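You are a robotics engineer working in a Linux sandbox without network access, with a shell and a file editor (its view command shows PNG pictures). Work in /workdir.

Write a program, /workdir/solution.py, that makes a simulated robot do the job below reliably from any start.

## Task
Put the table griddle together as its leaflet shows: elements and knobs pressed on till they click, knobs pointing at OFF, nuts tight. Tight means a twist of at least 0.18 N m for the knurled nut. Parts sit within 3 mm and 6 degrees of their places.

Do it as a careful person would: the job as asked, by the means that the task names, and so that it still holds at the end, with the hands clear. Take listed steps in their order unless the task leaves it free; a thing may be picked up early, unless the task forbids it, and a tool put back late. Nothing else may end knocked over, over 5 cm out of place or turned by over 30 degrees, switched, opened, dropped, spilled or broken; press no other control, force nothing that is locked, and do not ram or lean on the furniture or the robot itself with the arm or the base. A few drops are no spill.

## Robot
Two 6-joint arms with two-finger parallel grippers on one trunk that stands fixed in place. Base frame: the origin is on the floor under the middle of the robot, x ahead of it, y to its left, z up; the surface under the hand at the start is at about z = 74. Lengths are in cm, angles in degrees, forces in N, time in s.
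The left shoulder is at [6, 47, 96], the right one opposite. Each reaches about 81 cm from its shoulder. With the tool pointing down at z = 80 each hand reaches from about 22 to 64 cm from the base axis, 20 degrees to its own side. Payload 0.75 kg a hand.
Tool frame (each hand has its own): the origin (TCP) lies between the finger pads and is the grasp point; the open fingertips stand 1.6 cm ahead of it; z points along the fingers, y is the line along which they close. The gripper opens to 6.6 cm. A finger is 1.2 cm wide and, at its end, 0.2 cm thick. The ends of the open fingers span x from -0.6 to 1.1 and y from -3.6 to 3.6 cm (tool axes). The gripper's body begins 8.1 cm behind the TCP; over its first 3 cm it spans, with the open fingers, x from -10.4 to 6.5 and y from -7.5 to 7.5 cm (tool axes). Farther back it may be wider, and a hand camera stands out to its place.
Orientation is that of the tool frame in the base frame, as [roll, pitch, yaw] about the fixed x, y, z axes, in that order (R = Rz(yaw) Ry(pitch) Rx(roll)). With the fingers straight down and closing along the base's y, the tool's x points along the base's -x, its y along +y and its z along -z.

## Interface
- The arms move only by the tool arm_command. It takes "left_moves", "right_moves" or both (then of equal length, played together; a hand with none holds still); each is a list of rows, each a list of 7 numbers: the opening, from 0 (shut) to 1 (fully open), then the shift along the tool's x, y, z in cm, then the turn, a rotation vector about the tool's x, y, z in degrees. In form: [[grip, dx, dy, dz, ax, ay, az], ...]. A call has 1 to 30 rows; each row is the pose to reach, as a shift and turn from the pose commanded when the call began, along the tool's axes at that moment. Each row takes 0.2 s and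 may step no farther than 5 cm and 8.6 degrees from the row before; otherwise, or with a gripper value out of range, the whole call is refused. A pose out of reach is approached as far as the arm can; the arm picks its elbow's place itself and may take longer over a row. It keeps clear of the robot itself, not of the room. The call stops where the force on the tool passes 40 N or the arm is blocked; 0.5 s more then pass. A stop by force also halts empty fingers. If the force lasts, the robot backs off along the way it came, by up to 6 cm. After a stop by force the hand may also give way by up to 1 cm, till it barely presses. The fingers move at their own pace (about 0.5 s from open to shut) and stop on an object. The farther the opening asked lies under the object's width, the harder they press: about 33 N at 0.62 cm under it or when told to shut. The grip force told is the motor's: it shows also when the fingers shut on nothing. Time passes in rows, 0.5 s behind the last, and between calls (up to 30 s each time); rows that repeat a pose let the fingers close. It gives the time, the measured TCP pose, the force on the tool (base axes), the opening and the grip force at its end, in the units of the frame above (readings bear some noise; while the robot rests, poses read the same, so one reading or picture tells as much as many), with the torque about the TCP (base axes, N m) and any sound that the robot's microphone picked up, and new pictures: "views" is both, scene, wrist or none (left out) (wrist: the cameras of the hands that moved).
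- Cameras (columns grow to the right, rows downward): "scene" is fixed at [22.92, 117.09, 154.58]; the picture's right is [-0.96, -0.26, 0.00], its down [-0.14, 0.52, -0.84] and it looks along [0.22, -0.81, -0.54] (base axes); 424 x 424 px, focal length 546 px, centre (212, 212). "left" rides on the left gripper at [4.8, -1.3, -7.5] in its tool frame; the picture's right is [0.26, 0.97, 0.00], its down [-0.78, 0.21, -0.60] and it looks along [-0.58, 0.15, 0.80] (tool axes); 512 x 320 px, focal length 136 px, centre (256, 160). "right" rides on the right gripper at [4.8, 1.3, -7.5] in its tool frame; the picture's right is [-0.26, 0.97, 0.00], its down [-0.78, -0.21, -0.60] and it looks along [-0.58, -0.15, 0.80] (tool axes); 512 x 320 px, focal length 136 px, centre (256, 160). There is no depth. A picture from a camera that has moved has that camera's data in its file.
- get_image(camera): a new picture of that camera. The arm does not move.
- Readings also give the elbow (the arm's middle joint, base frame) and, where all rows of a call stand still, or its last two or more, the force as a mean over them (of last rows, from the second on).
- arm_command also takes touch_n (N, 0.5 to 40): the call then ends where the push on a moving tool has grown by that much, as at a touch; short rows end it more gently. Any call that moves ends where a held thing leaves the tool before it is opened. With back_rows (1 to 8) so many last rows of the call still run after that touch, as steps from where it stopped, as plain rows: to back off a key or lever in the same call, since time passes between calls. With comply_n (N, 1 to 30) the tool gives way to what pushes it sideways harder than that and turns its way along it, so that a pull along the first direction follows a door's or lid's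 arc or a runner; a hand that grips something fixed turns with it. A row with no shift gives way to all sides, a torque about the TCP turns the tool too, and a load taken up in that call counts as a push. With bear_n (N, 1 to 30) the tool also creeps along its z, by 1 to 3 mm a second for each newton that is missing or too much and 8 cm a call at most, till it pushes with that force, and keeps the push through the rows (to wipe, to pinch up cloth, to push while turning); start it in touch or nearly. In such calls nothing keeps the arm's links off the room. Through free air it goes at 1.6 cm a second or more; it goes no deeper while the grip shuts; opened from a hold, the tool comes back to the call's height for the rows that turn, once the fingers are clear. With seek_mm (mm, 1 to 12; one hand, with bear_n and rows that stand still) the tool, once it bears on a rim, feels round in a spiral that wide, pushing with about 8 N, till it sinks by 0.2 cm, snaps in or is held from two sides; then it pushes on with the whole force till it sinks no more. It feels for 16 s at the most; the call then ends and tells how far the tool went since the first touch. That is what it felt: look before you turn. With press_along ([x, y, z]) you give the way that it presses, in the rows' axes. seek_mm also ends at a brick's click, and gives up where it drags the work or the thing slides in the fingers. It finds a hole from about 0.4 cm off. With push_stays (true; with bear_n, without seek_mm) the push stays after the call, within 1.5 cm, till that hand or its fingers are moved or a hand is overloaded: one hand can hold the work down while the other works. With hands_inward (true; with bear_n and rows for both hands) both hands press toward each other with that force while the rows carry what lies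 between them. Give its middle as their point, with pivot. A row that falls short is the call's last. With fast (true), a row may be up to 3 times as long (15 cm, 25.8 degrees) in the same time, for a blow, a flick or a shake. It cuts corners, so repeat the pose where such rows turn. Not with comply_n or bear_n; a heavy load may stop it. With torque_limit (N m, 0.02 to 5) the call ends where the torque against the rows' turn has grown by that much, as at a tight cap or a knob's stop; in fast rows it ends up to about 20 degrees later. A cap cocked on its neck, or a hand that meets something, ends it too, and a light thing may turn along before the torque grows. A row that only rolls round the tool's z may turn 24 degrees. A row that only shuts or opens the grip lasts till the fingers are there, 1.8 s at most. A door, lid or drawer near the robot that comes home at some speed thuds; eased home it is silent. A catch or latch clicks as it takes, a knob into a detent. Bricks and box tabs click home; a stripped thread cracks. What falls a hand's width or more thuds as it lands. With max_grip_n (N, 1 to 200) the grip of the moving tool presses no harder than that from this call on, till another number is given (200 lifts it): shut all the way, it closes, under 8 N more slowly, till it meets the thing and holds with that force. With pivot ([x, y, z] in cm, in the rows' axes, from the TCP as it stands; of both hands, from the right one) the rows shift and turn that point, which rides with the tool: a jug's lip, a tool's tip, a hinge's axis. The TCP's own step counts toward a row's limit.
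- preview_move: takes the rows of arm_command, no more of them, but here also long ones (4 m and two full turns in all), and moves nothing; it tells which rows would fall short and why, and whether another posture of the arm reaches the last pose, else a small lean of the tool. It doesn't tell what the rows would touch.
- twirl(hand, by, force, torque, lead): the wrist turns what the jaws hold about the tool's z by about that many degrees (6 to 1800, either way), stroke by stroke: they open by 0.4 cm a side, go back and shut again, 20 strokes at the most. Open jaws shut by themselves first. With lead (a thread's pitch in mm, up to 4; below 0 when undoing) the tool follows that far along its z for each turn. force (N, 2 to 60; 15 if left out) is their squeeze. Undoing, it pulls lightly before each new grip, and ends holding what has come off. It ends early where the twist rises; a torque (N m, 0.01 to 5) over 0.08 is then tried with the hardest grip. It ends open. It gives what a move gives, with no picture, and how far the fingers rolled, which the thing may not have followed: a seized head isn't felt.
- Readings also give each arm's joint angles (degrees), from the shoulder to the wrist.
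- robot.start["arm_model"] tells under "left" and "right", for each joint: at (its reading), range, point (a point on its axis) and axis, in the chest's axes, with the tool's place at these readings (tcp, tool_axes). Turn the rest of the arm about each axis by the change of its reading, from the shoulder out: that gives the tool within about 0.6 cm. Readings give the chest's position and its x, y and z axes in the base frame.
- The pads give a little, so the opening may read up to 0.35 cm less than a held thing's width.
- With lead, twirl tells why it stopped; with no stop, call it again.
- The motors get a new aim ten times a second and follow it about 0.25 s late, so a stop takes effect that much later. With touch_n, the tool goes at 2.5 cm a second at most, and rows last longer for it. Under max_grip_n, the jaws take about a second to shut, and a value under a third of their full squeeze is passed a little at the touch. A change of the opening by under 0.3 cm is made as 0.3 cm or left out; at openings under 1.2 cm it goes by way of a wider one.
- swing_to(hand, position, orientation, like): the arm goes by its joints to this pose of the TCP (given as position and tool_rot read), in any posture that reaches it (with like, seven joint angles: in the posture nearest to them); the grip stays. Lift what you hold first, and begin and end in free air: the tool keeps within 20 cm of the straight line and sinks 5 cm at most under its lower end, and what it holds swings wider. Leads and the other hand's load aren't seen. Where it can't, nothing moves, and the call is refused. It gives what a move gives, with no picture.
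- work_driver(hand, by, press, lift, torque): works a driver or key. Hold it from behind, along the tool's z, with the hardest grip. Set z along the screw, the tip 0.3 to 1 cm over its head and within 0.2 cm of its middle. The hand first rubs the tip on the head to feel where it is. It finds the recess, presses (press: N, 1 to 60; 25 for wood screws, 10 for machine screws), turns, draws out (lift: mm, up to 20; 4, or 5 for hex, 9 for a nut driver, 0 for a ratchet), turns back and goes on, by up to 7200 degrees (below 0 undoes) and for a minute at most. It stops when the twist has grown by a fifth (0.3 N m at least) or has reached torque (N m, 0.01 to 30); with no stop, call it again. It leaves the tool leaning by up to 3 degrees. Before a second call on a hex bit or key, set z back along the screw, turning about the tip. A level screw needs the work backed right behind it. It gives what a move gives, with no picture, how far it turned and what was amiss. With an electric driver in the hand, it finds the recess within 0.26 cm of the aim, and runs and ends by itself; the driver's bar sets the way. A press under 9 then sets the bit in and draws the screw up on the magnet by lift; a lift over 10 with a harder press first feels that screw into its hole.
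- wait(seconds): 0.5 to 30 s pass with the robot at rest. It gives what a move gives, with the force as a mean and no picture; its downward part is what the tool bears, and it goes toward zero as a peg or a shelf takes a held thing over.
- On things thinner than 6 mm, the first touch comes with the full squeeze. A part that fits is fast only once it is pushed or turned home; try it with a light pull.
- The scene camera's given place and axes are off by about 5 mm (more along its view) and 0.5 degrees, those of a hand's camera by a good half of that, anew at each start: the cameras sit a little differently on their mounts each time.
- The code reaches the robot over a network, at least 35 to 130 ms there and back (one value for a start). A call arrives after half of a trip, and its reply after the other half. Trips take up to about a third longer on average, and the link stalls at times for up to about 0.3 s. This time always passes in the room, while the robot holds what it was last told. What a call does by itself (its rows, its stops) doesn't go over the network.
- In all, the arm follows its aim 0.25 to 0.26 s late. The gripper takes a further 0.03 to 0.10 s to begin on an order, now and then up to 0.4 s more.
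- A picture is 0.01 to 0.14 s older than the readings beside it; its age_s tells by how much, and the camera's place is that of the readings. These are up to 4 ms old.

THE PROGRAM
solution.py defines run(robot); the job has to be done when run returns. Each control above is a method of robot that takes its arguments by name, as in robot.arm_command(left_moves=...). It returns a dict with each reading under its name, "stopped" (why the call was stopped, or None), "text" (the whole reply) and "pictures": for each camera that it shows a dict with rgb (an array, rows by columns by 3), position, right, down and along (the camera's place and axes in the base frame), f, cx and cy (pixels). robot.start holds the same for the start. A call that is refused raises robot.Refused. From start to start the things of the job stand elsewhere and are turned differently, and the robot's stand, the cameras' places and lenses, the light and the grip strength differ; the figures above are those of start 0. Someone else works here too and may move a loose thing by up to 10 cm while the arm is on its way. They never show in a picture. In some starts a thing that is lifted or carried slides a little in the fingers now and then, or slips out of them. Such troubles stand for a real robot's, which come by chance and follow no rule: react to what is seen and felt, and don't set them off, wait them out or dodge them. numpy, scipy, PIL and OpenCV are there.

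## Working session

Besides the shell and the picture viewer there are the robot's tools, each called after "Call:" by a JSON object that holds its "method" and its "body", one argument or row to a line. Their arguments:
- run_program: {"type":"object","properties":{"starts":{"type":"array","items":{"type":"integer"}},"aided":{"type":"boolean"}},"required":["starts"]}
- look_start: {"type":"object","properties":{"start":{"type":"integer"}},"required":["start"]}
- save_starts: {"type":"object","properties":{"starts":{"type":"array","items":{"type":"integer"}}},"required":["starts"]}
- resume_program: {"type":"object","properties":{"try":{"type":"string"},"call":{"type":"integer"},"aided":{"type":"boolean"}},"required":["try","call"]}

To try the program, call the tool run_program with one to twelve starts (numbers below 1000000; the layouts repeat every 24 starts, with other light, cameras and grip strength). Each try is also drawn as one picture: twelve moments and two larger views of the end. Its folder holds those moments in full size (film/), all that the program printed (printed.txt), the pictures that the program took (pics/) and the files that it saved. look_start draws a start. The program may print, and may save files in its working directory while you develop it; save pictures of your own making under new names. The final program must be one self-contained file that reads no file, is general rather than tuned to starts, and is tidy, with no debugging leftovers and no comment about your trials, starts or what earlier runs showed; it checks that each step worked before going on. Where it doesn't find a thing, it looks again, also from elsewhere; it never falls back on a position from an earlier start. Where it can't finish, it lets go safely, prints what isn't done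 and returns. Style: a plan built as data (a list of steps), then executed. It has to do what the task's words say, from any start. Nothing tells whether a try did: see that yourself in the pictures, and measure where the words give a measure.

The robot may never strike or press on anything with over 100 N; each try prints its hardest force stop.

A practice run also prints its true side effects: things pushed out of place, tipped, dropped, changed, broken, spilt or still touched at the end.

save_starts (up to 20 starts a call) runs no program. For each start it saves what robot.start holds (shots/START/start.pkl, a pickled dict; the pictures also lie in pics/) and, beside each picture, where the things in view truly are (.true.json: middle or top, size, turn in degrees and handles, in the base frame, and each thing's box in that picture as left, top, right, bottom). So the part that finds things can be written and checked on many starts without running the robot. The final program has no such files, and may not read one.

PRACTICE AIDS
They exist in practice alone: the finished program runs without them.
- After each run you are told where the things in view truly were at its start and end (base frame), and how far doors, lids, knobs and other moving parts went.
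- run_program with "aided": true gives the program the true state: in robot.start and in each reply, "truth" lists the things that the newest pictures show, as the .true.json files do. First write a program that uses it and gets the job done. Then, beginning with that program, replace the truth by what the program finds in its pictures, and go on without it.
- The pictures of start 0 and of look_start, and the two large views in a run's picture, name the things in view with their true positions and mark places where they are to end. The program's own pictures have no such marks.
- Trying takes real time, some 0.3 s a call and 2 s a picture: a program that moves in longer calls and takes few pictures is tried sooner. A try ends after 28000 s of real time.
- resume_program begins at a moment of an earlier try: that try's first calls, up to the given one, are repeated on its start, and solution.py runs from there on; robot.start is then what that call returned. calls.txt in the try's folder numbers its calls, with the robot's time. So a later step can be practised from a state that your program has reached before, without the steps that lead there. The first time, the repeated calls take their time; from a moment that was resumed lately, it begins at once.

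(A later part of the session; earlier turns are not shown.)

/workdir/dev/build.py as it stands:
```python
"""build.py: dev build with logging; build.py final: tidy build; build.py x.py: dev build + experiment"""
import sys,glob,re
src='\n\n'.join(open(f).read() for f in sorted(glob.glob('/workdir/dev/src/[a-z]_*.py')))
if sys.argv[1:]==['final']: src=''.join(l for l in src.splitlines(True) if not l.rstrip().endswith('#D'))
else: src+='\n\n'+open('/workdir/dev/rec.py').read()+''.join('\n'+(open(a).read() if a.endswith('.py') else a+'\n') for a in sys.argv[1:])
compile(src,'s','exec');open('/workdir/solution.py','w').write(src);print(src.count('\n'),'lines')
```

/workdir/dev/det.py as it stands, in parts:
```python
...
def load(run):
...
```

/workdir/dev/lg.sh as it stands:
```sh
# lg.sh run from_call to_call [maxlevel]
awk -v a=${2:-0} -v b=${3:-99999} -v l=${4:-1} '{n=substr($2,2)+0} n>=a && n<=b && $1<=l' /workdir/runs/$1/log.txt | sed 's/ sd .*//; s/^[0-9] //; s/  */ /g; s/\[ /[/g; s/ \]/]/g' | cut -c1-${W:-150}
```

```bash
cd /workdir/dev && cat src/c_parts.py && sed -n 95,330p src/d_vision.py
```

```text
# --------------------------------------------------------------------------------------
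# The griddle's parts. Each has its origin under its middle; the base's y runs to its rear.
# --------------------------------------------------------------------------------------

TABLE = 74.0
DECK, LEDGE, WELL, BRACKET, GROOVE, SOCKET, FLOOR = 5.8, 5.2, 5.1, 4.4, 4.4, 3.4, 2.25
BAY, MIDDLE, STUD = 6.305, 2.05, 16.0
SPINDLES = ((2.1, -7.55), (-3.7, -7.55), (-9.5, -7.55))


def base_shape():
    shape = Shape(step=0.3)
    shape.rect(-14.1, 14.1, -9.85, 9.85, DECK)
    shape.rect(-14.1, 14.1, -9.85, 9.85, 1.6, BRIGHT)
    shape.rect(-12.6, 12.6, -4.255, 8.35, DECK)
    shape.rect(-12.6, 12.6, -3.65, 6.745, FLOOR, weight=0.5)
    shape.rect(-12.58, 12.58, 8.93, 9.28, DECK, DARK)
    shape.rect(7.31, 12.67, -8.845, -5.245, DECK)
    shape.rect(7.31, 12.67, -8.845, -5.245, WELL, weight=0.5)
    for solid in ((-14.1, 14.1, -9.85, 9.85, 1.6, FLOOR), (-14.1, 14.1, -9.85, -4.255, 1.6, WELL),
                  (-14.1, 7.31, -9.85, -4.255, 1.6, DECK), (6, 14.1, -9.85, -8.845, 1.6, DECK),
                  (6, 14.1, -5.245, -4.255, 1.6, DECK), (12.67, 14.1, -9.85, -4.255, 1.6, DECK),
                  (-14.1, 14.1, 8.35, 9.85, 1.6, DECK), (-14.1, 14.1, 6.745, 9.85, 1.6, LEDGE),
                  (-14.1, 14.1, -4.8, -3.65, 1.6, LEDGE), (-0.107, 0.107, -4.255, 8.35, 1.6, 5.74)):
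        shape.solid(*solid)
    for y in (-3.65, 6.745):
        shape.line((-12.6, y, LEDGE), (12.6, y, LEDGE))
    for side in (-1, 1):
        bay = side * BAY
        shape.solid(side * 12.6, side * 14.1, -5.0, 9.85, 1.6, DECK)
        shape.line((side * 0.107, -4.255, 5.74), (side * 0.107, 8.35, 5.74))
        shape.rect(*sorted((side * 13.17, side * 13.54)), -4.02, 8.12, DECK, DARK)
        shape.rect(bay - 3.65, bay + 3.65, -2.5, -0.68, 2.8, weight=0.3)
        shape.rect(bay - 3.83, bay + 3.83, -2.69, -0.49, 2.8, weight=0.3)
        shape.box(bay - 1.88, bay + 1.88, 4.06, 6.23, FLOOR, SOCKET)
        shape.rect(bay - 0.35, bay + 0.35, 7.2, 7.9, LEDGE, DARK, 2)
        for end in (-1, 1):
            shape.cylinder(bay + end * 0.9, 5.155, 0.23, SOCKET, 4.05, DARK, 0.6, 1)
            shape.cylinder(side * STUD, MIDDLE + end * 3.2, 0.29, BRACKET, 5.1, weight=0.5)
        shape.cylinder(side * STUD, MIDDLE, 0.3, BRACKET, 6.9, weight=0.5)
        shape.solid(side * 14.1, side * 17.55, -2.7, 6.8, 4.1, BRACKET)
        shape.line((side * 17.55, -2.7, BRACKET), (side * 17.55, 6.8, BRACKET))
        for y in (-2.7, 6.8):
            shape.line((side * 14.1, y, BRACKET), (side * 17.55, y, BRACKET))
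    for x, y in SPINDLES:
        shape.ring(x, y, 5.9, 0.915, DARK, 2)
        shape.rect(x - 0.13, x + 0.13, -5.7, -5.2, DECK, DARK)
        shape.cylinder(x, y, 0.3, DECK, 6.78, weight=0.5)
    return shape


def slab_shape(x, y, height, tone=EITHER, holes=(), hole_tone=EITHER, step=0.25):
    shape = Shape(tone, step)
    shape.box(-x, x, -y, y, 0, height, foot=1 if tone else 0.5)
    for hole in holes:
        shape.ring(0, hole, height, 0.345, hole_tone, 1.5)
    return shape


def plate_shape(ribbed):
    shape = slab_shape(6.145, 6.225, 0.58, DARK, (5.52,), step=0.3)
    shape.box(-1.68, 1.68, -5.98, -5.4, 0.58, 2.6)
    for x in np.arange(-4, 5) * 1.263 if ribbed else ():
        shape.tube((x, -4.2, 0.66), (x, 4.2, 0.66), 0.08, weight=0.1)
    return shape


def element_shape():
    """The origin is under the middle of the plug."""
    shape = slab_shape(1.8, 0.98, 1.47, DARK, step=0.3)
    corners = np.array([(1.305, -0.98), (1.305, -2.016), (4.016, -2.016), (4.016, -8.043),
                        (1.406, -8.043), (1.406, -3.824), (0, -3.824)])
    path = [corners[0]]
    for a, b, c, radius in zip(corners, corners[1:], corners[2:], (0.54,) + 4 * (0.854,)):
        path += [b + radius * (unit(a - b) * (1 - np.sin(angle)) + unit(c - b) * (1 - np.cos(angle)))
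                 for angle in np.linspace(0, np.pi / 2, 4)]
    for side in (-1, 1):
        shape.ring(side * 0.9, 0, 1.47, 0.274)
        for a, b in zip(path, path[1:] + [corners[-1]]):
            shape.tube((side * a[0], a[1], 0.317), (side * b[0], b[1], 0.317), 0.3, DARK, 0.6)
        for a, b in zip(corners, corners[1:]):
            grow = 0.2 - 0.6 * np.abs(unit(b - a))
            low, high = np.minimum(a, b) - grow, np.maximum(a, b) + grow
            shape.solid(side * low[0], side * high[0], low[1], high[1], 0.12, 0.52)
    return shape


def pin_shape():
    shape = Shape(step=0.15)
    shape.cylinder(0, 0, 0.78, 1.85, 3.07, foot=1)
    shape.cylinder(0, 0, 0.27, 0.1, 1.85, weight=0.4)
    return shape


def nut_shape():
    shape = Shape(step=0.2)
    shape.cylinder(0, 0, 1.27, 0, 1.3)
    shape.ring(0, 0, 1.3, 0.304, DARK, 2)
    return shape


def guard_shape(half):
    shape = Shape(step=0.3)
    shape.solid(-half, half, -0.13, 0.13, 0, 6.2)
    for side in (-1, 1):
        ends = np.array([(side * (half - 0.8), side * 0.135, 6.2),
                         (side * (0.8 - half), side * 0.135, 6.2)])
        shape.line(*ends, BRIGHT)
        shape.line(*(ends * (1, 1, 0)))
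        for x in (-half, half):
            shape.line((x, side * 0.135, 0.3), (x, side * 0.135, 5.4))
    return shape


def cup_shape():
    shape = slab_shape(2.6, 1.7, 2.8, DARK, step=0.2)
    shape.rect(-2.34, 2.34, -1.44, 1.44, 2.8)
    return shape


def knob_shape():
    """The pointer lies along y."""
    shape = Shape(DARK, 0.2)
    shape.cylinder(0, 0, 1.7, 0, 0.9, foot=1)
    shape.box(-0.45, 0.45, -1.565, 1.565, 0.9, 2.33)
    shape.rect(-0.157, 0.157, 0.27, 1.47, 2.4, BRIGHT, 2)
    return shape


RACK_SLOTS = (("long guard", 0.0, 1.6), ("short guard", -7.7, -1.6), ("short guard", 7.7, -1.6))


def rack_shape():
    """The wooden rack, with the top edges of the guards that stand in it."""
    shape = slab_shape(14.33, 2.98, 2.03, step=0.4)
    for name, x, y in RACK_SLOTS:
        half = 11.7 if name == "long guard" else 5.2
        shape.tube((x - half, y, 6.75), (x + half, y, 6.75), 0.14, BRIGHT, 0.5)
    return shape


def leaflet_shape():
    """The stand that holds the leaflet; it leans back along x."""
    shape = Shape(step=1.0)
    corners = [(0, -21, 0), (15, -21, 26), (15, 21, 26), (0, 21, 0)]
    for k in range(4):
        shape.line(corners[k - 1], corners[k])
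    for x in range(0, 15, 3):
        shape.solid(x + 0.2, x + 3.2, -20.8, 20.8, 0, (x + 0.1) * 26 / 15)
    return shape


def table_shape():
    """The table's front edge and left end, from the corner where they meet."""
    shape = Shape(step=1.0)
    shape.line((0, 0, 0), (0, -80, 0))
    shape.line((50, 0, 0), (0, 0, 0))
    return shape
            self.maps[cell] = stack
        return self.maps[cell]


class Outline:
    """The edges of a shape as a picture should show them, at a pose in the camera's frame."""

    def __init__(self, picture, shape, pose, others=(), shaded=False):
        self.picture = picture
        seen = shape.seen_from(inverse(pose)[:3, 3], shaded)
        ahead = carry(pose, seen[0])
        keep = (ahead[:, 2] > 1.5) & picture.shows(picture.project(ahead))
        for other, other_pose in others:
            back = inverse(other_pose)
            keep[keep] = ~other.hides(back[:3, 3], carry(back, ahead[keep]), 0.12)
        self.share = seen[3][keep].sum() / max(seen[3].sum(), 1e-9)
        self.points, self.tangents, self.tones, self.weights = (a[keep] for a in seen)
        self.place(pose)

    def place(self, pose):
        """Sets pixels, their normals and how they move with a twist in the shape's frame."""
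        rot, ahead = pose[:3, :3], carry(pose, self.points)
        depth = np.maximum(ahead[:, 2], 0.5)[:, None, None]
        slope = (rot[:2] - ahead[:, :2, None] / depth * rot[2]) * self.picture.focal / depth
        along = unit(np.einsum("nij,nj->ni", slope, self.tangents))
        self.pixels = self.picture.project(ahead)
        self.normals = np.c_[along[:, 1], -along[:, 0]]
        self.motion = np.concatenate([slope, np.cross(self.points[:, None], slope) * RAD], axis=2)

    def channels(self):
        angle = np.arctan2(self.normals[:, 1], self.normals[:, 0]) + np.pi * (self.tones < 0)
        way = np.round(angle / (2 * np.pi) * DIRECTIONS).astype(np.int32) % DIRECTIONS
        return np.where(self.tones == EITHER, DIRECTIONS + way % (DIRECTIONS // 2), way)

    def scores(self, twists, cell, most=220):
        """How well the outline lies on edges after each of many small twists."""
        pick = np.linspace(0, len(self.points) - 1, min(most, len(self.points))).astype(int)
        stack = self.picture.edge_map(cell)
        index = self.channels()[pick]
        for axis in (1, 0):
            length = stack.shape[2 - axis]
            place = twists.astype(np.float32) @ (self.motion[pick, axis].T / cell).astype(np.float32)
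            place += (self.pixels[pick, axis] / cell).astype(np.float32)
            index = index * length + np.clip(place, 0, length - 1).astype(np.int32)
        weights = self.weights[pick] / self.weights[pick].sum() / 255
        return np.einsum("ij,j->i", stack.ravel().take(index), weights.astype(np.float32))

    def nearest_edges(self, width):
        """For each sample, the offset in pixels to the best edge near it, and its strength."""
        steps = np.arange(-np.ceil(2 * width) - 1.5, np.ceil(2 * width) + 1.6, 0.5)
        line = self.pixels[:, None] + steps[:, None] * self.normals[:, None]
        aside = (self.normals[:, ::-1] * (0.9, -0.9))[:, None]
        profile = sum(sample(self.picture.rgb, line + k * aside) for k in (-1, 0, 1)) / 3
        slope = profile[:, 2:] - profile[:, :-2]
        tones = self.tones[:, None, None].astype(np.float32)
        slope = np.where(tones == EITHER, slope, np.maximum(slope * tones, 0))
        size = np.sqrt(np.einsum("ijk,ijk->ij", slope, slope) / 3)
        before, peak, after = size[:, :-2], size[:, 1:-1], size[:, 2:]
        real = (peak >= before) & (peak > after) & (peak > 0.3 * size.max(axis=1)[:, None])
        offsets = steps[2:-2] + 0.25 * (before - after) / np.minimum(before + after - 2 * peak, -1e-6)
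        strength = np.maximum(peak - 1.2, 0) * real
        strength = strength / (strength + EDGE_LEVEL) * np.exp(-0.5 * (offsets / width) ** 2)
        pick = np.arange(len(size)), strength.argmax(axis=1)
        return np.where(strength[pick] > 0, offsets[pick], 0), strength[pick]


@dataclass
class Fit:
    """A shape's pose in the camera's frame, and how well the picture bears it out."""
    pose: np.ndarray
    covariance: np.ndarray
    quality: float = 0.0
    share: float = 0.0
    count: int = 0
    surprise: float = 0.0
    information: np.ndarray = None


def search(outline, covariance, rng, count=1500):
    """Twists within the covariance that lay the outline on edges, the best first."""
    root = np.linalg.cholesky(covariance + 1e-9 * np.eye(6))
    motion = outline.motion.reshape(-1, 6) @ root
    gain, axes = np.linalg.eigh(motion.T @ motion / len(outline.points))
    gain, root = np.sqrt(np.maximum(gain, 1e-6)), root @ axes
    cells = [cell for cell in (4, 4, 2, 2, 1) if cell == 1 or gain[-1] > 1.2 * cell] + [1]
    guesses = rng.normal(size=(2 * count, 6)) * np.clip(gain / cells[0], 0.4, 1.2)
    guesses[0] = 0
    for cell in cells:
        scores = outline.scores(guesses @ root.T, cell) - 0.004 * (guesses ** 2).sum(axis=1)
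        ranked = guesses[np.argsort(-scores)[:250]]
        _, first = np.unique(np.round(ranked * gain / (2.0 * cell)) @ 31.0 ** np.arange(6),
                             return_index=True)
        best = ranked[np.sort(first)[:30]]
        noise = rng.normal(size=(count, 6)) * np.minimum(0.5 * cell / gain, 0.6)
        guesses = np.vstack([best, best[(rng.random(count) ** 2 * len(best)).astype(int)] + noise])
    chosen = [best[0]]
    for guess in best[1:12]:
        if min(norm((guess - other) * gain) for other in chosen) > 2.0:
            chosen.append(guess)
    return np.array(chosen[:3]) @ root.T


def refine(outline, pose, expected, covariance, widths=(1.6, 1.2, 0.9, 0.7, 0.7)):
    """Least squares on the nearest edges, held to the expected pose by its covariance."""
    if len(outline.points) < 8:
        return Fit(expected, covariance)
    prior = np.linalg.inv(covariance + 1e-9 * np.eye(6))
    noise = 0.4 ** 2 * (1 + len(outline.points) / 60)
    for width in widths:
        outline.place(pose)
        offsets, strength = outline.nearest_edges(width)
        slope = np.einsum("ni,nij->nj", outline.normals, outline.motion)
        weighted = slope.T * (strength * outline.weights / noise)
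        information = weighted @ slope
        away = to_twist(inverse(expected) @ pose)
        step = np.linalg.solve(information + prior, weighted @ offsets - prior @ away)
        pose = pose @ from_twist(step)
    return Fit(pose, np.linalg.inv(information + prior),
               float(np.average(strength, weights=outline.weights)), outline.share,
               len(offsets), float(np.sqrt(away @ prior @ away)), information)


def locate(picture, shape, expected, covariance, others=(), shaded=False):
    """Fits a shape near its expected pose. Others are (shape, pose) pairs that may hide it."""
    outline = Outline(picture, shape, expected, others, shaded)
    if len(outline.points) < 8:
        return Fit(expected, covariance)
    fits = []
    for twist in search(outline, covariance, np.random.default_rng(0)):
        pose = expected @ from_twist(twist)
        fits.append(refine(Outline(picture, shape, pose, others, shaded), pose, expected, covariance))
    return max(fits, key=lambda fit: fit.quality - 0.003 * fit.surprise ** 2)


def tint(picture, shape, pose):
    """How much brighter, redder and less blue a thing is than what lies around it."""
    if shape.cylinders:
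        x, y, radius, z0, z1 = shape.cylinders[0]
        low, high = np.array([x - radius, y - radius, z0]), np.array([x + radius, y + radius, z1])
    else:
        low, high = shape.boxes[0]
    parts = np.array(list(itertools.product((0.3, 0.43, 0.57, 0.7), (0.3, 0.5, 0.7), (0.9,))))
    inner = picture.project(carry(pose, low + parts * (high - low)))
    outer = cv2.convexHull(picture.project(carry(pose, shape.samples[:, :3])).astype(np.float32))[:, 0]
    outer = outer + 5 * unit(outer - inner.mean(axis=0))
    colours = [np.median(sample(picture.rgb, pixels[None, picture.shows(pixels)])[0], axis=0)
               if picture.shows(pixels).any() else np.zeros(3) for pixels in (inner, outer)]
    red, green, blue = np.log((colours[0] + 8) / (colours[1] + 8))
    return np.array([green, red - green, green - blue])


class TopView:
    """The edges in some pictures, laid onto level planes over the table, to search for things."""

    def __init__(self, pictures, cell=0.4, low=(14, -66), high=(100, 66)):
        self.pictures, self.cell, self.low = pictures, cell, np.array(low, float)
        axes = [np.arange(a, b, cell) for a, b in zip(low, high)]
        self.grid = np.stack(np.meshgrid(*axes, [TABLE], indexing="ij"), axis=-1)[:, :, 0]
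        self.layers = {}

    @staticmethod
    def sharpness(picture, points):
        """A weight that grows with the pixels that a level patch takes up."""
        ahead = carry(inverse(picture.pose), points)
        density = picture.focal ** 2 * (picture.pose[2, 3] - points[..., 2]) / ahead[..., 2] ** 3
        pixels = picture.project(ahead)
        return np.clip(density, 0, 60) ** 2 * (picture.shows(pixels) & (ahead[..., 2] > 1))

    def layer(self, height):
        """Edge strength by the way along the edge, first bright side left, then either side."""
        if height not in self.layers:
            size = self.grid.shape[:2]
            stack = np.zeros((DIRECTIONS * 3 // 2, *size), np.float32)
            total = sum(self.sharpness(p, self.grid[::2, ::2] + height * UP) for p in self.pictures)
            total = cv2.resize(total.astype(np.float32), size[::-1]) + 1
            for picture in self.pictures:
                rows, cols, strength, angle = picture.thin_edges()
                pixels = np.c_[cols, rows] + 0.5
                rays = picture.rays([pixels, pixels + np.c_[-np.sin(angle), np.cos(angle)]])
                rays = rays @ picture.pose[:3, :3].T
                drop = TABLE + height - picture.pose[2, 3]
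                points, ends = picture.pose[:3, 3] + rays * drop / np.minimum(rays[..., 2:], -0.01)
                cells = np.round((points[:, :2] - self.low) / self.cell).astype(int)
                keep = ((cells >= 0) & (cells < size)).all(axis=1)
                along = (ends - points)[keep]
                amount = (strength[keep] * self.sharpness(picture, points[keep])
                          * np.linalg.norm(along, axis=1) * 2.5 / self.cell)
                angle = np.arctan2(along[:, 1], along[:, 0])
                nearest = np.round(angle / (2 * np.pi) * DIRECTIONS).astype(int)
                for way in (nearest - 1, nearest, nearest + 1):
                    match = np.cos(angle - way * 2 * np.pi / DIRECTIONS) ** 8
                    np.add.at(stack, (way % DIRECTIONS, *cells[keep].T), amount * match)
            for way in range(DIRECTIONS):
                stack[way] = np.minimum(cv2.GaussianBlur(stack[way], (5, 5), 1.0) / total, 0.9)
            half = DIRECTIONS // 2
            stack[DIRECTIONS:] = np.maximum(stack[:half], stack[half:DIRECTIONS])
            for plane in stack:
                plane -= np.minimum(0.8 * cv2.blur(plane, (11, 11)), plane)
            self.layers[height] = (stack * 255).astype(np.uint8)
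        return self.layers[height]

    def scores(self, shape, posture, most=70):
        """How well a shape, turned and raised by the posture, matches at each cell."""
        eye = carry(inverse(posture), 1e3 * UP)
        points, tangents, tones, weights = shape.seen_from(eye)
        points, tangents = carry(posture, points), tangents @ posture[:3, :3].T
        weights = np.cumsum(weights * (np.abs(tangents[:, 2]) < 0.5))
        size, total = self.grid.shape[:2], np.zeros(self.grid.shape[:2], np.uint16)
        for k in np.searchsorted(weights, (np.arange(most) + 0.5) / most * weights[-1]):
            angle = np.arctan2(tangents[k, 1], tangents[k, 0]) + np.pi * (tones[k] < 0)
            way = round(angle / (2 * np.pi) * DIRECTIONS) % DIRECTIONS
            way = DIRECTIONS + way % (DIRECTIONS // 2) if tones[k] == EITHER else way
            steps = np.round(points[k, :2] / self.cell).astype(int)
            source, target = (tuple(slice(max(s, 0), max(n + min(s, 0), 0))
                                    for s, n in zip(sign * steps, size)) for sign in (1, -1))
            total[target] += self.layer(round(points[k, 2] / 0.65) * 0.65)[way][source]
        return total / (255 * most)

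    def guesses(self, shape, span, posture=np.eye(4)):
        """Likely poses of a shape that is turned by half the span at most, the best first."""
        radius = np.linalg.norm(carry(posture, shape.samples[:, :3])[:, :2], axis=1).max()
        turns = int(span * RAD * radius / (1.8 * self.cell)) + 1
        yaws = (np.arange(turns) - turns // 2) * span / turns
        scores = np.array([self.scores(shape, turn(z=yaw) @ posture) for yaw in yaws], np.float32)
        best, choice = scores.max(axis=0), scores.argmax(axis=0)
        peaks = np.argwhere((best == cv2.dilate(best, np.ones((7, 7)))) & (best > 0.08))
        for cell in sorted(map(tuple, peaks), key=lambda cell: -best[cell]):
            yield flat_pose(*self.grid[cell], yaws[choice[cell]]) @ posture, best[cell]
```

```bash
cd /workdir/dev && cat plantest.py pt.sh lagfit.py show.py; ls ../runs | tail -12
```

```text
from lib import *
import lib,sys
lib.LOGLEVEL=int(os.environ.get("L",-1));view=None
class Sim(Fitter):
    def pick(s,thing,arm,grip):
        arm.load=thing;arm.held=inverse(grip.square().pose);s.out.append(f"{thing.name.split()[0][:5]}:{arm.hand[0]}{180-tilt_of(grip.pose):.0f}"+(f"s{grip.skew}" if grip.skew else ""))
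    def set_down(s,arm,pose): arm.load.pose=pose;arm.load=None;s.out[-1]+="->(%.0f,%.0f%s)"%(pose[0,3],pose[1,3],'^' if pose[2,3]>76 else '')
    def move_base(s,end,take_hold,*a):
        s.lay_hands=lambda g:1/0
        try: take_hold()
        except ZeroDivisionError: pass
        s.world.put(s.world.base,end);s.out.append("BASE(%.0f,%.0f,%.0f)"%(end[0,3],end[1,3],yaw_of(end)))
    def fit(s,name,seat):
        def finish(arm,twin): t=arm.load;t.seat=seat@twin;t.pose=s.world.base.pose@t.seat;arm.load=None
        s.bring([t for t in s.world.named(name) if t.seat is None],s.goal(name,seat),finish)
    def persist(s,action,things,tries=8):
        for _ in range(tries):
            if action(*things()): return
        raise Trouble('loops')
for st in sys.argv[1:]:
    w=restore(f'w/{st}.pkl');w=w[0] if isinstance(w,tuple) else w;w.__class__=Sim;w.out=[];t0=time.process_time();b=w.world.base.pose
    for name,act,args in PLAN[1:]:
        try: getattr(w,act.__name__)(*args)
        except Trouble as e: w.out.append(f'!!{e}!!')
    print(st,"(%.0f,%.0f,%.0f)"%(b[0,3],b[1,3],yaw_of(b)),'cpu %.0f'%(time.process_time()-t0),'picks',len(w.out)-2,' '.join(w.out),flush=True)
(timeout 280 python plantest.py 24 1 3 4 5 6 7 > o1 2>&1 & timeout 280 python plantest.py 8 9 11 12 13 14 15 > o2 2>&1; wait; cat o1 o2 | sed -E 's/ [a-z]+:[lr](0|6|12|18|24)(->\([^)]*\))?( |$)/ /g; s/ [a-z]+:[lr](0|6|12|18|24)(->\([^)]*\))?( |$)/ /g;s/ [a-z]+:[lr](0|6|12|18|24)(->\([^)]*\))?( |$)/ /g;s/ [a-z]+:[lr](0|6|12|18|24)(->\([^)]*\))?( |$)/ /g' | cut -c1-420)
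from lib import *
import re,sys
D=[]
for ri,run in enumerate(sorted(os.path.basename(p) for a in sys.argv[1:] for p in glob.glob(f'../runs/{a}*'))):
    C={r['n']:(k,r) for nm,k,r in calls(run) if nm=='arm_command'};load=0;L=open(f'../runs/{run}/log.txt').read().split('\n')
    for i,l in enumerate(L):
        if ' pick ' in l: load=0;first=1
        if ' gripped ' in l: load=1
        if ' hold ' in l: load=0
        if ' approach ' in l and not load:
            n=int(l.split()[1][1:]);v=[np.array(x.split(),float) for x in re.findall(r'\[([-0-9. ]+)\]',l)]
            k,r=C[n];h='left' if 'left_moves' in k else 'right'
            T=shift(*r[h+'_position']);T[:3,:3]=Rotation.from_euler('xyz',r[h+'_tool_rot'],True).as_matrix();q=joints_for(h,T)
            fr=joint_frames(h,q);rad=[norm((f[:3,3]-SHOULDERS[h])[:2]) for f in fr]
            D.append(np.r_[ri,h=='left',first,q,v[0],v[1],rad[2],rad[3],rad[5]]);first=0
D=np.array(D);np.save('lag.npy',D);print(len(D))
for lo in range(25,65,5):
    m=(D[:,22]>=lo)&(D[:,22]<lo+5)
    for f in (1,0):
        mm=m&(D[:,2]==f)
        if mm.sum()>1: print('wrist r',lo,'first',f,mm.sum(),'sh %.0f'%D[mm,4].mean(),'lag',D[mm,16:20].mean(0)[[0,1,3]],D[mm,16:20].std(0)[[0,1,3]],'ez %.2f %.2f'%(D[mm,11].mean(),D[mm,11].std()),'exy %.2f'%np.linalg.norm(D[mm,9:11],axis=1).mean())
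"""show.py run n1 n2 ... [run2 n...]: pictures with the fits made in them; env C=x0,y0,x1,y1 S=scale N=cols RAW=1"""
from lib import *
import sys
ims=[];lab=[]
crop=eval(os.environ.get('C','166,50,346,210'));sc=int(os.environ.get('S',3))
for a in sys.argv[1:]:
    if '_' in a: L=calls(a);P={r['n']:r for n,k,r in L if n=='get_image'};continue
    raw=a.endswith('r') or os.environ.get('RAW');n=int(a.rstrip('r'))
    n=min(P,key=lambda m:abs(m-n));pic=Picture(dec(list(P[n]['pictures'].values())[0]))
    fits={k['name']:k['pose'] for nm,k,r in L if nm=='data:fit' and k['n']==n}
    ims.append(draw(pic,[] if raw else [(KINDS[a].shape,b) for a,b in fits.items() if a!='base' or os.environ.get('B')],sc,crop));lab.append(n)
sheet(ims,int(os.environ.get('N',3)),labels=lab)
016_start13
017_start13
018_start13
019_start4
020_start4
021_start4
022_start13
023_start10
023_start16
023_start17
023_start2
024_start10
```

```bash
cd /workdir/dev && python build.py && timeout 200 python lagfit.py 023 && python - <<'E'
import numpy as np
np.set_printoptions(precision=2,suppress=True)
D=np.load('lag.npy');q=D[:,3:9];lag=D[:,15:21];s=np.maximum(q[:,1]/60,0)**3
for j in range(6):
    A=np.c_[np.ones(len(s)),s];c=np.linalg.lstsq(A,lag[:,j],rcond=None)[0];print(j,c,(lag[:,j]-A@c).std(), np.abs(lag[:,j]).mean())
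E
grep -h -A8 "skew -\?[1-9]" ../runs/0*/log.txt | grep "pick\|gripped" | cut -c1-170 | head -20
```

```text
2173 lines
146
wrist r 30 first 1 2 sh 17 lag [0.08 0.1  0.16] [0.11 0.17 0.19] ez -0.24 0.13 exy 0.27
wrist r 30 first 0 2 sh 20 lag [ 0.15  0.11 -0.2 ] [0.   0.12 0.15] ez -0.11 0.00 exy 0.27
wrist r 35 first 1 9 sh 26 lag [0.15 0.12 0.09] [0.12 0.14 0.13] ez -0.16 0.09 exy 0.20
wrist r 35 first 0 6 sh 27 lag [ 0.13  0.24 -0.07] [0.05 0.15 0.18] ez -0.08 0.06 exy 0.17
wrist r 40 first 1 9 sh 32 lag [0.24 0.13 0.06] [0.13 0.16 0.16] ez -0.14 0.06 exy 0.20
wrist r 40 first 0 8 sh 34 lag [0.2  0.18 0.09] [0.1  0.11 0.24] ez -0.09 0.08 exy 0.11
wrist r 45 first 1 12 sh 40 lag [ 0.23  0.27 -0.  ] [0.11 0.23 0.18] ez -0.05 0.14 exy 0.14
wrist r 45 first 0 12 sh 41 lag [0.21 0.25 0.09] [0.1  0.08 0.13] ez -0.06 0.09 exy 0.11
wrist r 50 first 1 13 sh 49 lag [0.42 0.14 0.11] [0.17 0.33 0.25] ez 0.04 0.15 exy 0.16
wrist r 50 first 0 21 sh 47 lag [0.33 0.33 0.02] [0.19 0.32 0.25] ez 0.06 0.13 exy 0.11
wrist r 55 first 1 21 sh 60 lag [ 0.78  0.48 -0.02] [0.58 0.3  0.2 ] ez -1.02 1.67 exy 0.25
wrist r 55 first 0 29 sh 59 lag [0.68 0.52 0.02] [0.55 0.29 0.22] ez -1.12 2.28 exy 0.22
0 [-0.11  0.02] 0.13552191551398377 0.14500000000000002
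1 [0.07 0.65] 0.34010240280884135 0.41657534246575345
2 [0.16 0.29] 0.2723590283511047 0.3528082191780822
3 [0.01 0.  ] 0.27619111570085764 0.2161643835616438
4 [0.03 0.01] 0.21293529582796614 0.17705479452054795
5 [-0.04  0.04] 0.26189459599550846 0.2026027397260274
0 [388 687s] pick side handle left [69.3  37.31 74.03] lean 36.0 skew -14 [-19.71  65.16  45.54  42.28  59.67 -82.86]
1 [394 699s] gripped 3.28 of 3.4 [-0.47 -0.25 -0.38  0.6  -0.33 -0.48]
0 [388 0s] pick side handle left [69.3  37.31 74.03] lean 36.0 skew -14 [-19.71  65.16  45.54  42.28  59.67 -82.86]
0 [399 700s] pick side handle left [69.3  37.26 74.07] lean 36.0 skew -14 [-19.79  65.27  45.25  42.32  59.95 -82.88]
1 [405 710s] gripped 3.31 of 3.4 [-0.43 -0.01 -0.41  0.08 -0.48 -0.39]
0 [258 430s] pick ceramic rest right [ 69.91 -17.21  73.97] lean 42.0 skew -28 [ 20.32  64.6   49.62  24.43  30.49 -36.12]
1 [264 440s] gripped 1.29 of 1.4 [-0.09 -0.14 -0.08  0.07  0.05  0.38]
0 [311 509s] pick heating element left [ 28.54 -15.14  74.  ] lean 36.0 skew -14 [-79.82  65.17  46.23  35.48  47.76 109.7 ]
1 [320 526s] gripped 0.0 of 3.6 [-3.24 -0.17  4.45  0.27 -0.   -1.06]
0 [326 541s] pick heating element left [ 28.69 -15.06  74.03] lean 36.0 skew -14 [-79.7   65.14  46.21  35.47  47.87 109.68]
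1 [335 558s] gripped 0.0 of 3.6 [-3.25 -0.04  4.37  0.36  0.32  0.05]
0 [341 573s] pick heating element left [ 28.71 -15.05  74.03] lean 36.0 skew -14 [-79.68  65.15  46.21  35.49  47.88 109.63]
1 [350 591s] gripped 0.0 of 3.6 [-3.29 -0.47  4.54  0.54 -0.28 -0.12]
0 [356 605s] pick heating element left [ 28.7  -15.05  74.02] lean 30.0 skew -14 [-78.28  67.57  38.86  26.3   53.67 118.41]
1 [365 624s] gripped 0.0 of 3.6 [-2.21 -0.63  3.47  1.19 -0.52 -0.45]
0 [371 639s] pick heating element left [ 28.67 -15.05  74.02] lean 36.0 skew -14 [-79.72  65.14  46.24  35.5   47.89 109.58]
1 [380 656s] gripped 0.0 of 3.6 [-3.31 -0.71  4.43  1.03  0.03  0.38]
0 [386 671s] pick heating element left [ 28.7  -15.07  74.02] lean 36.0 skew -14 [-79.69  65.17  46.19  35.48  47.86 109.65]
1 [395 689s] gripped 0.0 of 3.6 [-3.32 -0.82  4.48  1.56 -0.49  0.17]
0 [401 703s] pick heating element left [ 28.67 -15.05  74.03] lean 30.0 skew -14 [-78.3   67.53  38.91  26.32  53.65 118.35]
```

```bash
cd /workdir/dev && for r in 023_start10; do grep -n "nut" ../runs/$r/log.txt | head -3 | cut -c1-100; done; W=210 sh lg.sh 023_start10 0 9999 1 | grep -A22 "pick knurled" | tail -42
```

```text
17:2 [74 94s] candidates knurled nut [(0.18, 22.7, 19.3), (0.8, 67.4, 39.2), (0.83, 62.9, 32.5)]
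```

```bash
cd /workdir/dev && grep -l "twirl" ../runs/*/log.txt; for r in $(grep -l "twirl" ../runs/*/log.txt | tail -3); do echo $r; grep -B4 -A2 "twirl" $r | grep -v "^[23]" | sed 's/  */ /g' | cut -c1-230 | head -24; done; cat x_nut.py
```

```text
../runs/018_start13/log.txt
../runs/020_start4/log.txt
../runs/023_start2/log.txt
../runs/018_start13/log.txt
1 [465 812s] peck 0 offset [0. 0.] at [ 0.02 -0.14 0.62 -0.1 -0.05 -0.09] sunk 0.48
1 [466 876s] SAID twirl ['fingers rolled: 690.0', 'strokes: 7']
1 [466 876s] twirl [35.99 11.42 82.54] [-50.96 33.84 86.63 3.67 63.83 161.22] 5.89
1 [468 943s] SAID twirl ['fingers rolled: 720.0', 'strokes: 6']
1 [468 943s] twirl [35.87 11.51 82.26] [-51.01 33.93 87.1 3.65 63.38 -12.04] 5.96
1 [470 994s] SAID twirl ['fingers rolled: 720.0', 'strokes: 6']
1 [470 994s] twirl [35.95 11.39 82.17] [-50.9 34.17 86.85 3.35 63.23 -13.51] 3.83
--
1 [507 1055s] peck 0 offset [0. 0.] at [-0.02 0.01 0.42 -0.3 0.44 -0.17] sunk 0.68
1 [508 1113s] SAID twirl ['fingers rolled: 720.0', 'strokes: 6']
1 [508 1113s] twirl [ 44.06 -19.41 81.94] [35.36 34.78 86.16 2.3 61.82 30.33] 5.83
1 [510 1164s] SAID twirl ['fingers rolled: 720.0', 'strokes: 6']
1 [510 1164s] twirl [ 44.1 -19.39 81.99] [35.4 34.71 86.17 2.18 61.73 28.43] 3.83
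1 [512 1213s] SAID twirl ['fingers rolled: 720.0', 'strokes: 6']
1 [512 1213s] twirl [ 44.27 -19.32 82.11] [35.45 34.71 85.91 1.89 61.68 27.03] 3.85
../runs/020_start4/log.txt
0 [163 248s] STROKE [0.68 0.96 0.71 0.67 0.4 0.46 1.39 1.33] [54.23 27.19 81.46] 2.2 [-1.3 2.8 -0.2]
0 [164 248s] TRUTH [{'centre': [53.6, 26.8, 80.8], 'yaw': -69.0, 'tilt': 0, 'foot_top_z': [80.2, 81.5]}]
0 [175 266s] STROKE [0.62 0.83 0.84 0.57 0.45 0.93 1.5 1.52] [54.24 27.1 81.46] 2.27 [-0.1 2.9 0. ]
0 [176 266s] TRUTH [{'centre': [53.6, 26.8, 80.8], 'yaw': 141.0, 'tilt': 0, 'foot_top_z': [80.1, 81.4]}]
1 [177 327s] SAID twirl ['fingers rolled: 200.0', 'strokes: 6']
0 [177 327s] {'by': 200, 'torque': 0.25} [53.52 26.75 81.87] 6.61
0 [178 327s] TRUTH [{'centre': [53.3, 26.9, 80.7], 'yaw': -97.0, 'tilt': 0, 'foot_top_z': [80.1, 81.4]}]
1 [179 363s] SAID twirl ['fingers rolled: 200.0', 'strokes: 4']
0 [179 363s] {'by': 200, 'torque': 0.25, 'lead': 1, 'force': 60} [53.61 26.62 81.76] 6.61
0 [180 363s] TRUTH [{'centre': [53.2, 27.0, 80.7], 'yaw': 64.0, 'tilt': 0, 'foot_top_z': [80.0, 81.3]}]
1 [181 374s] SAID twirl ['fingers rolled: -200.0', 'strokes: 2']
0 [181 374s] {'by': -200, 'lead': -1, 'force': 60} [53.62 26.61 81.86] 3.88
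0 [182 374s] TRUTH [{'centre': [53.2, 27.0, 80.7], 'yaw': -97.0, 'tilt': 0, 'foot_top_z': [80.1, 81.4]}]
1 [183 395s] SAID twirl ['fingers rolled: 400.0', 'strokes: 3']
0 [183 395s] {'by': 400, 'torque': 0.25, 'lead': 1, 'force': 60} [53.58 26.62 81.88] 3.88
0 [184 395s] TRUTH [{'centre': [53.1, 27.0, 80.6], 'yaw': -135.0, 'tilt': 0, 'foot_top_z': [80.0, 81.3]}]
../runs/023_start2/log.txt
1 [528 940s] peck 0 offset [0. 0.] at [ 0.04 -0.04 0.58 -0.02 0.01 0.02] sunk 0.52
1 [529 976s] SAID twirl the grip shut on nothing ['fingers rolled: 140.0', 'strokes: 2', 'stopped: the grip shut on nothing']
1 [529 976s] twirl [ 0.31 -0.73 1.47 1.17 -0.8 41.53] 0.0
1 [530 978s] SAID twirl the jaws are shut, and hold nothing ['fingers rolled: 0.0', 'strokes: 0', 'stopped: the jaws are shut, and hold nothing']
1 [530 978s] twirl [ 0.31 -0.73 1.46 1.17 -0.8 41.53] 0.0
1 [531 980s] SAID twirl the jaws are shut, and hold nothing ['fingers rolled: 0.0', 'strokes: 0', 'stopped: the jaws are shut, and hold nothing']
1 [531 980s] twirl [ 0.31 -0.73 1.45 1.17 -0.8 41.53] 0.0
1 [532 982s] SAID twirl the jaws are shut, and hold nothing ['fingers rolled: 0.0', 'strokes: 0', 'stopped: the jaws are shut, and hold nothing']
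1 [532 982s] twirl [ 0.31 -0.73 1.45 1.17 -0.8 41.43] 0.0
1 [533 984s] SAID twirl the jaws are shut, and hold nothing ['fingers rolled: 0.0', 'strokes: 0', 'stopped: the jaws are shut, and hold nothing']
1 [533 984s] twirl [ 0.31 -0.73 1.45 1.17 -0.8 41.43] 0.0
1 [534 986s] SAID twirl the jaws are shut, and hold nothing ['fingers rolled: 0.0', 'strokes: 0', 'stopped: the jaws are shut, and hold nothing']
1 [534 986s] twirl [ 0.3 -0.73 1.45 1.17 -0.8 41.43] 0.0
1 [535 988s] SAID twirl the jaws are shut, and hold nothing ['fingers rolled: 0.0', 'strokes: 0', 'stopped: the jaws are shut, and hold nothing']
1 [535 988s] twirl [ 0.3 -0.73 1.45 1.17 -0.8 41.43] 0.0
0 [535 988s] TROUBLE the nut does not get tight
def _screw(self,arm):
    def tr():
        r=self.robot.get_image(camera=arm.hand)
        note(0,'TRUTH',[{k:v for k,v in t.items() if k not in ('name',) and 'box' not in k and 'size' not in k} for t in r.get('truth',[]) if 'nut' in t['name']][:1])
    tr()
    for stroke in range(6):
        arm.grip(3.8);arm.ramp(np.eye(6)[5]*(-80-arm.aim[5]),10);arm.grip(0);o=[]
        for k in range(8):
            arm.ramp(np.eye(6)[5]*20,3);o.append((arm.aim-arm.joints)[5])
        note(0,'STROKE',np.array(o),arm.pose[:3,3],arm.width,arm.force);tr()
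    for kw in (dict(by=200,torque=0.25),dict(by=200,torque=0.25,lead=1,force=60),dict(by=-200,lead=-1,force=60),dict(by=400,torque=0.25,lead=1,force=60)):
        r=self.robot.twirl(hand=arm.hand,**kw);arm.read(r);note(0,kw,arm.pose[:3,3],arm.width);tr()
    arm.lose_aim()
Fitter.screw=_screw
PLAN[1:]=[("",Fitter.fit,SEATS[8]),("",Fitter.fit,SEATS[10])]
```

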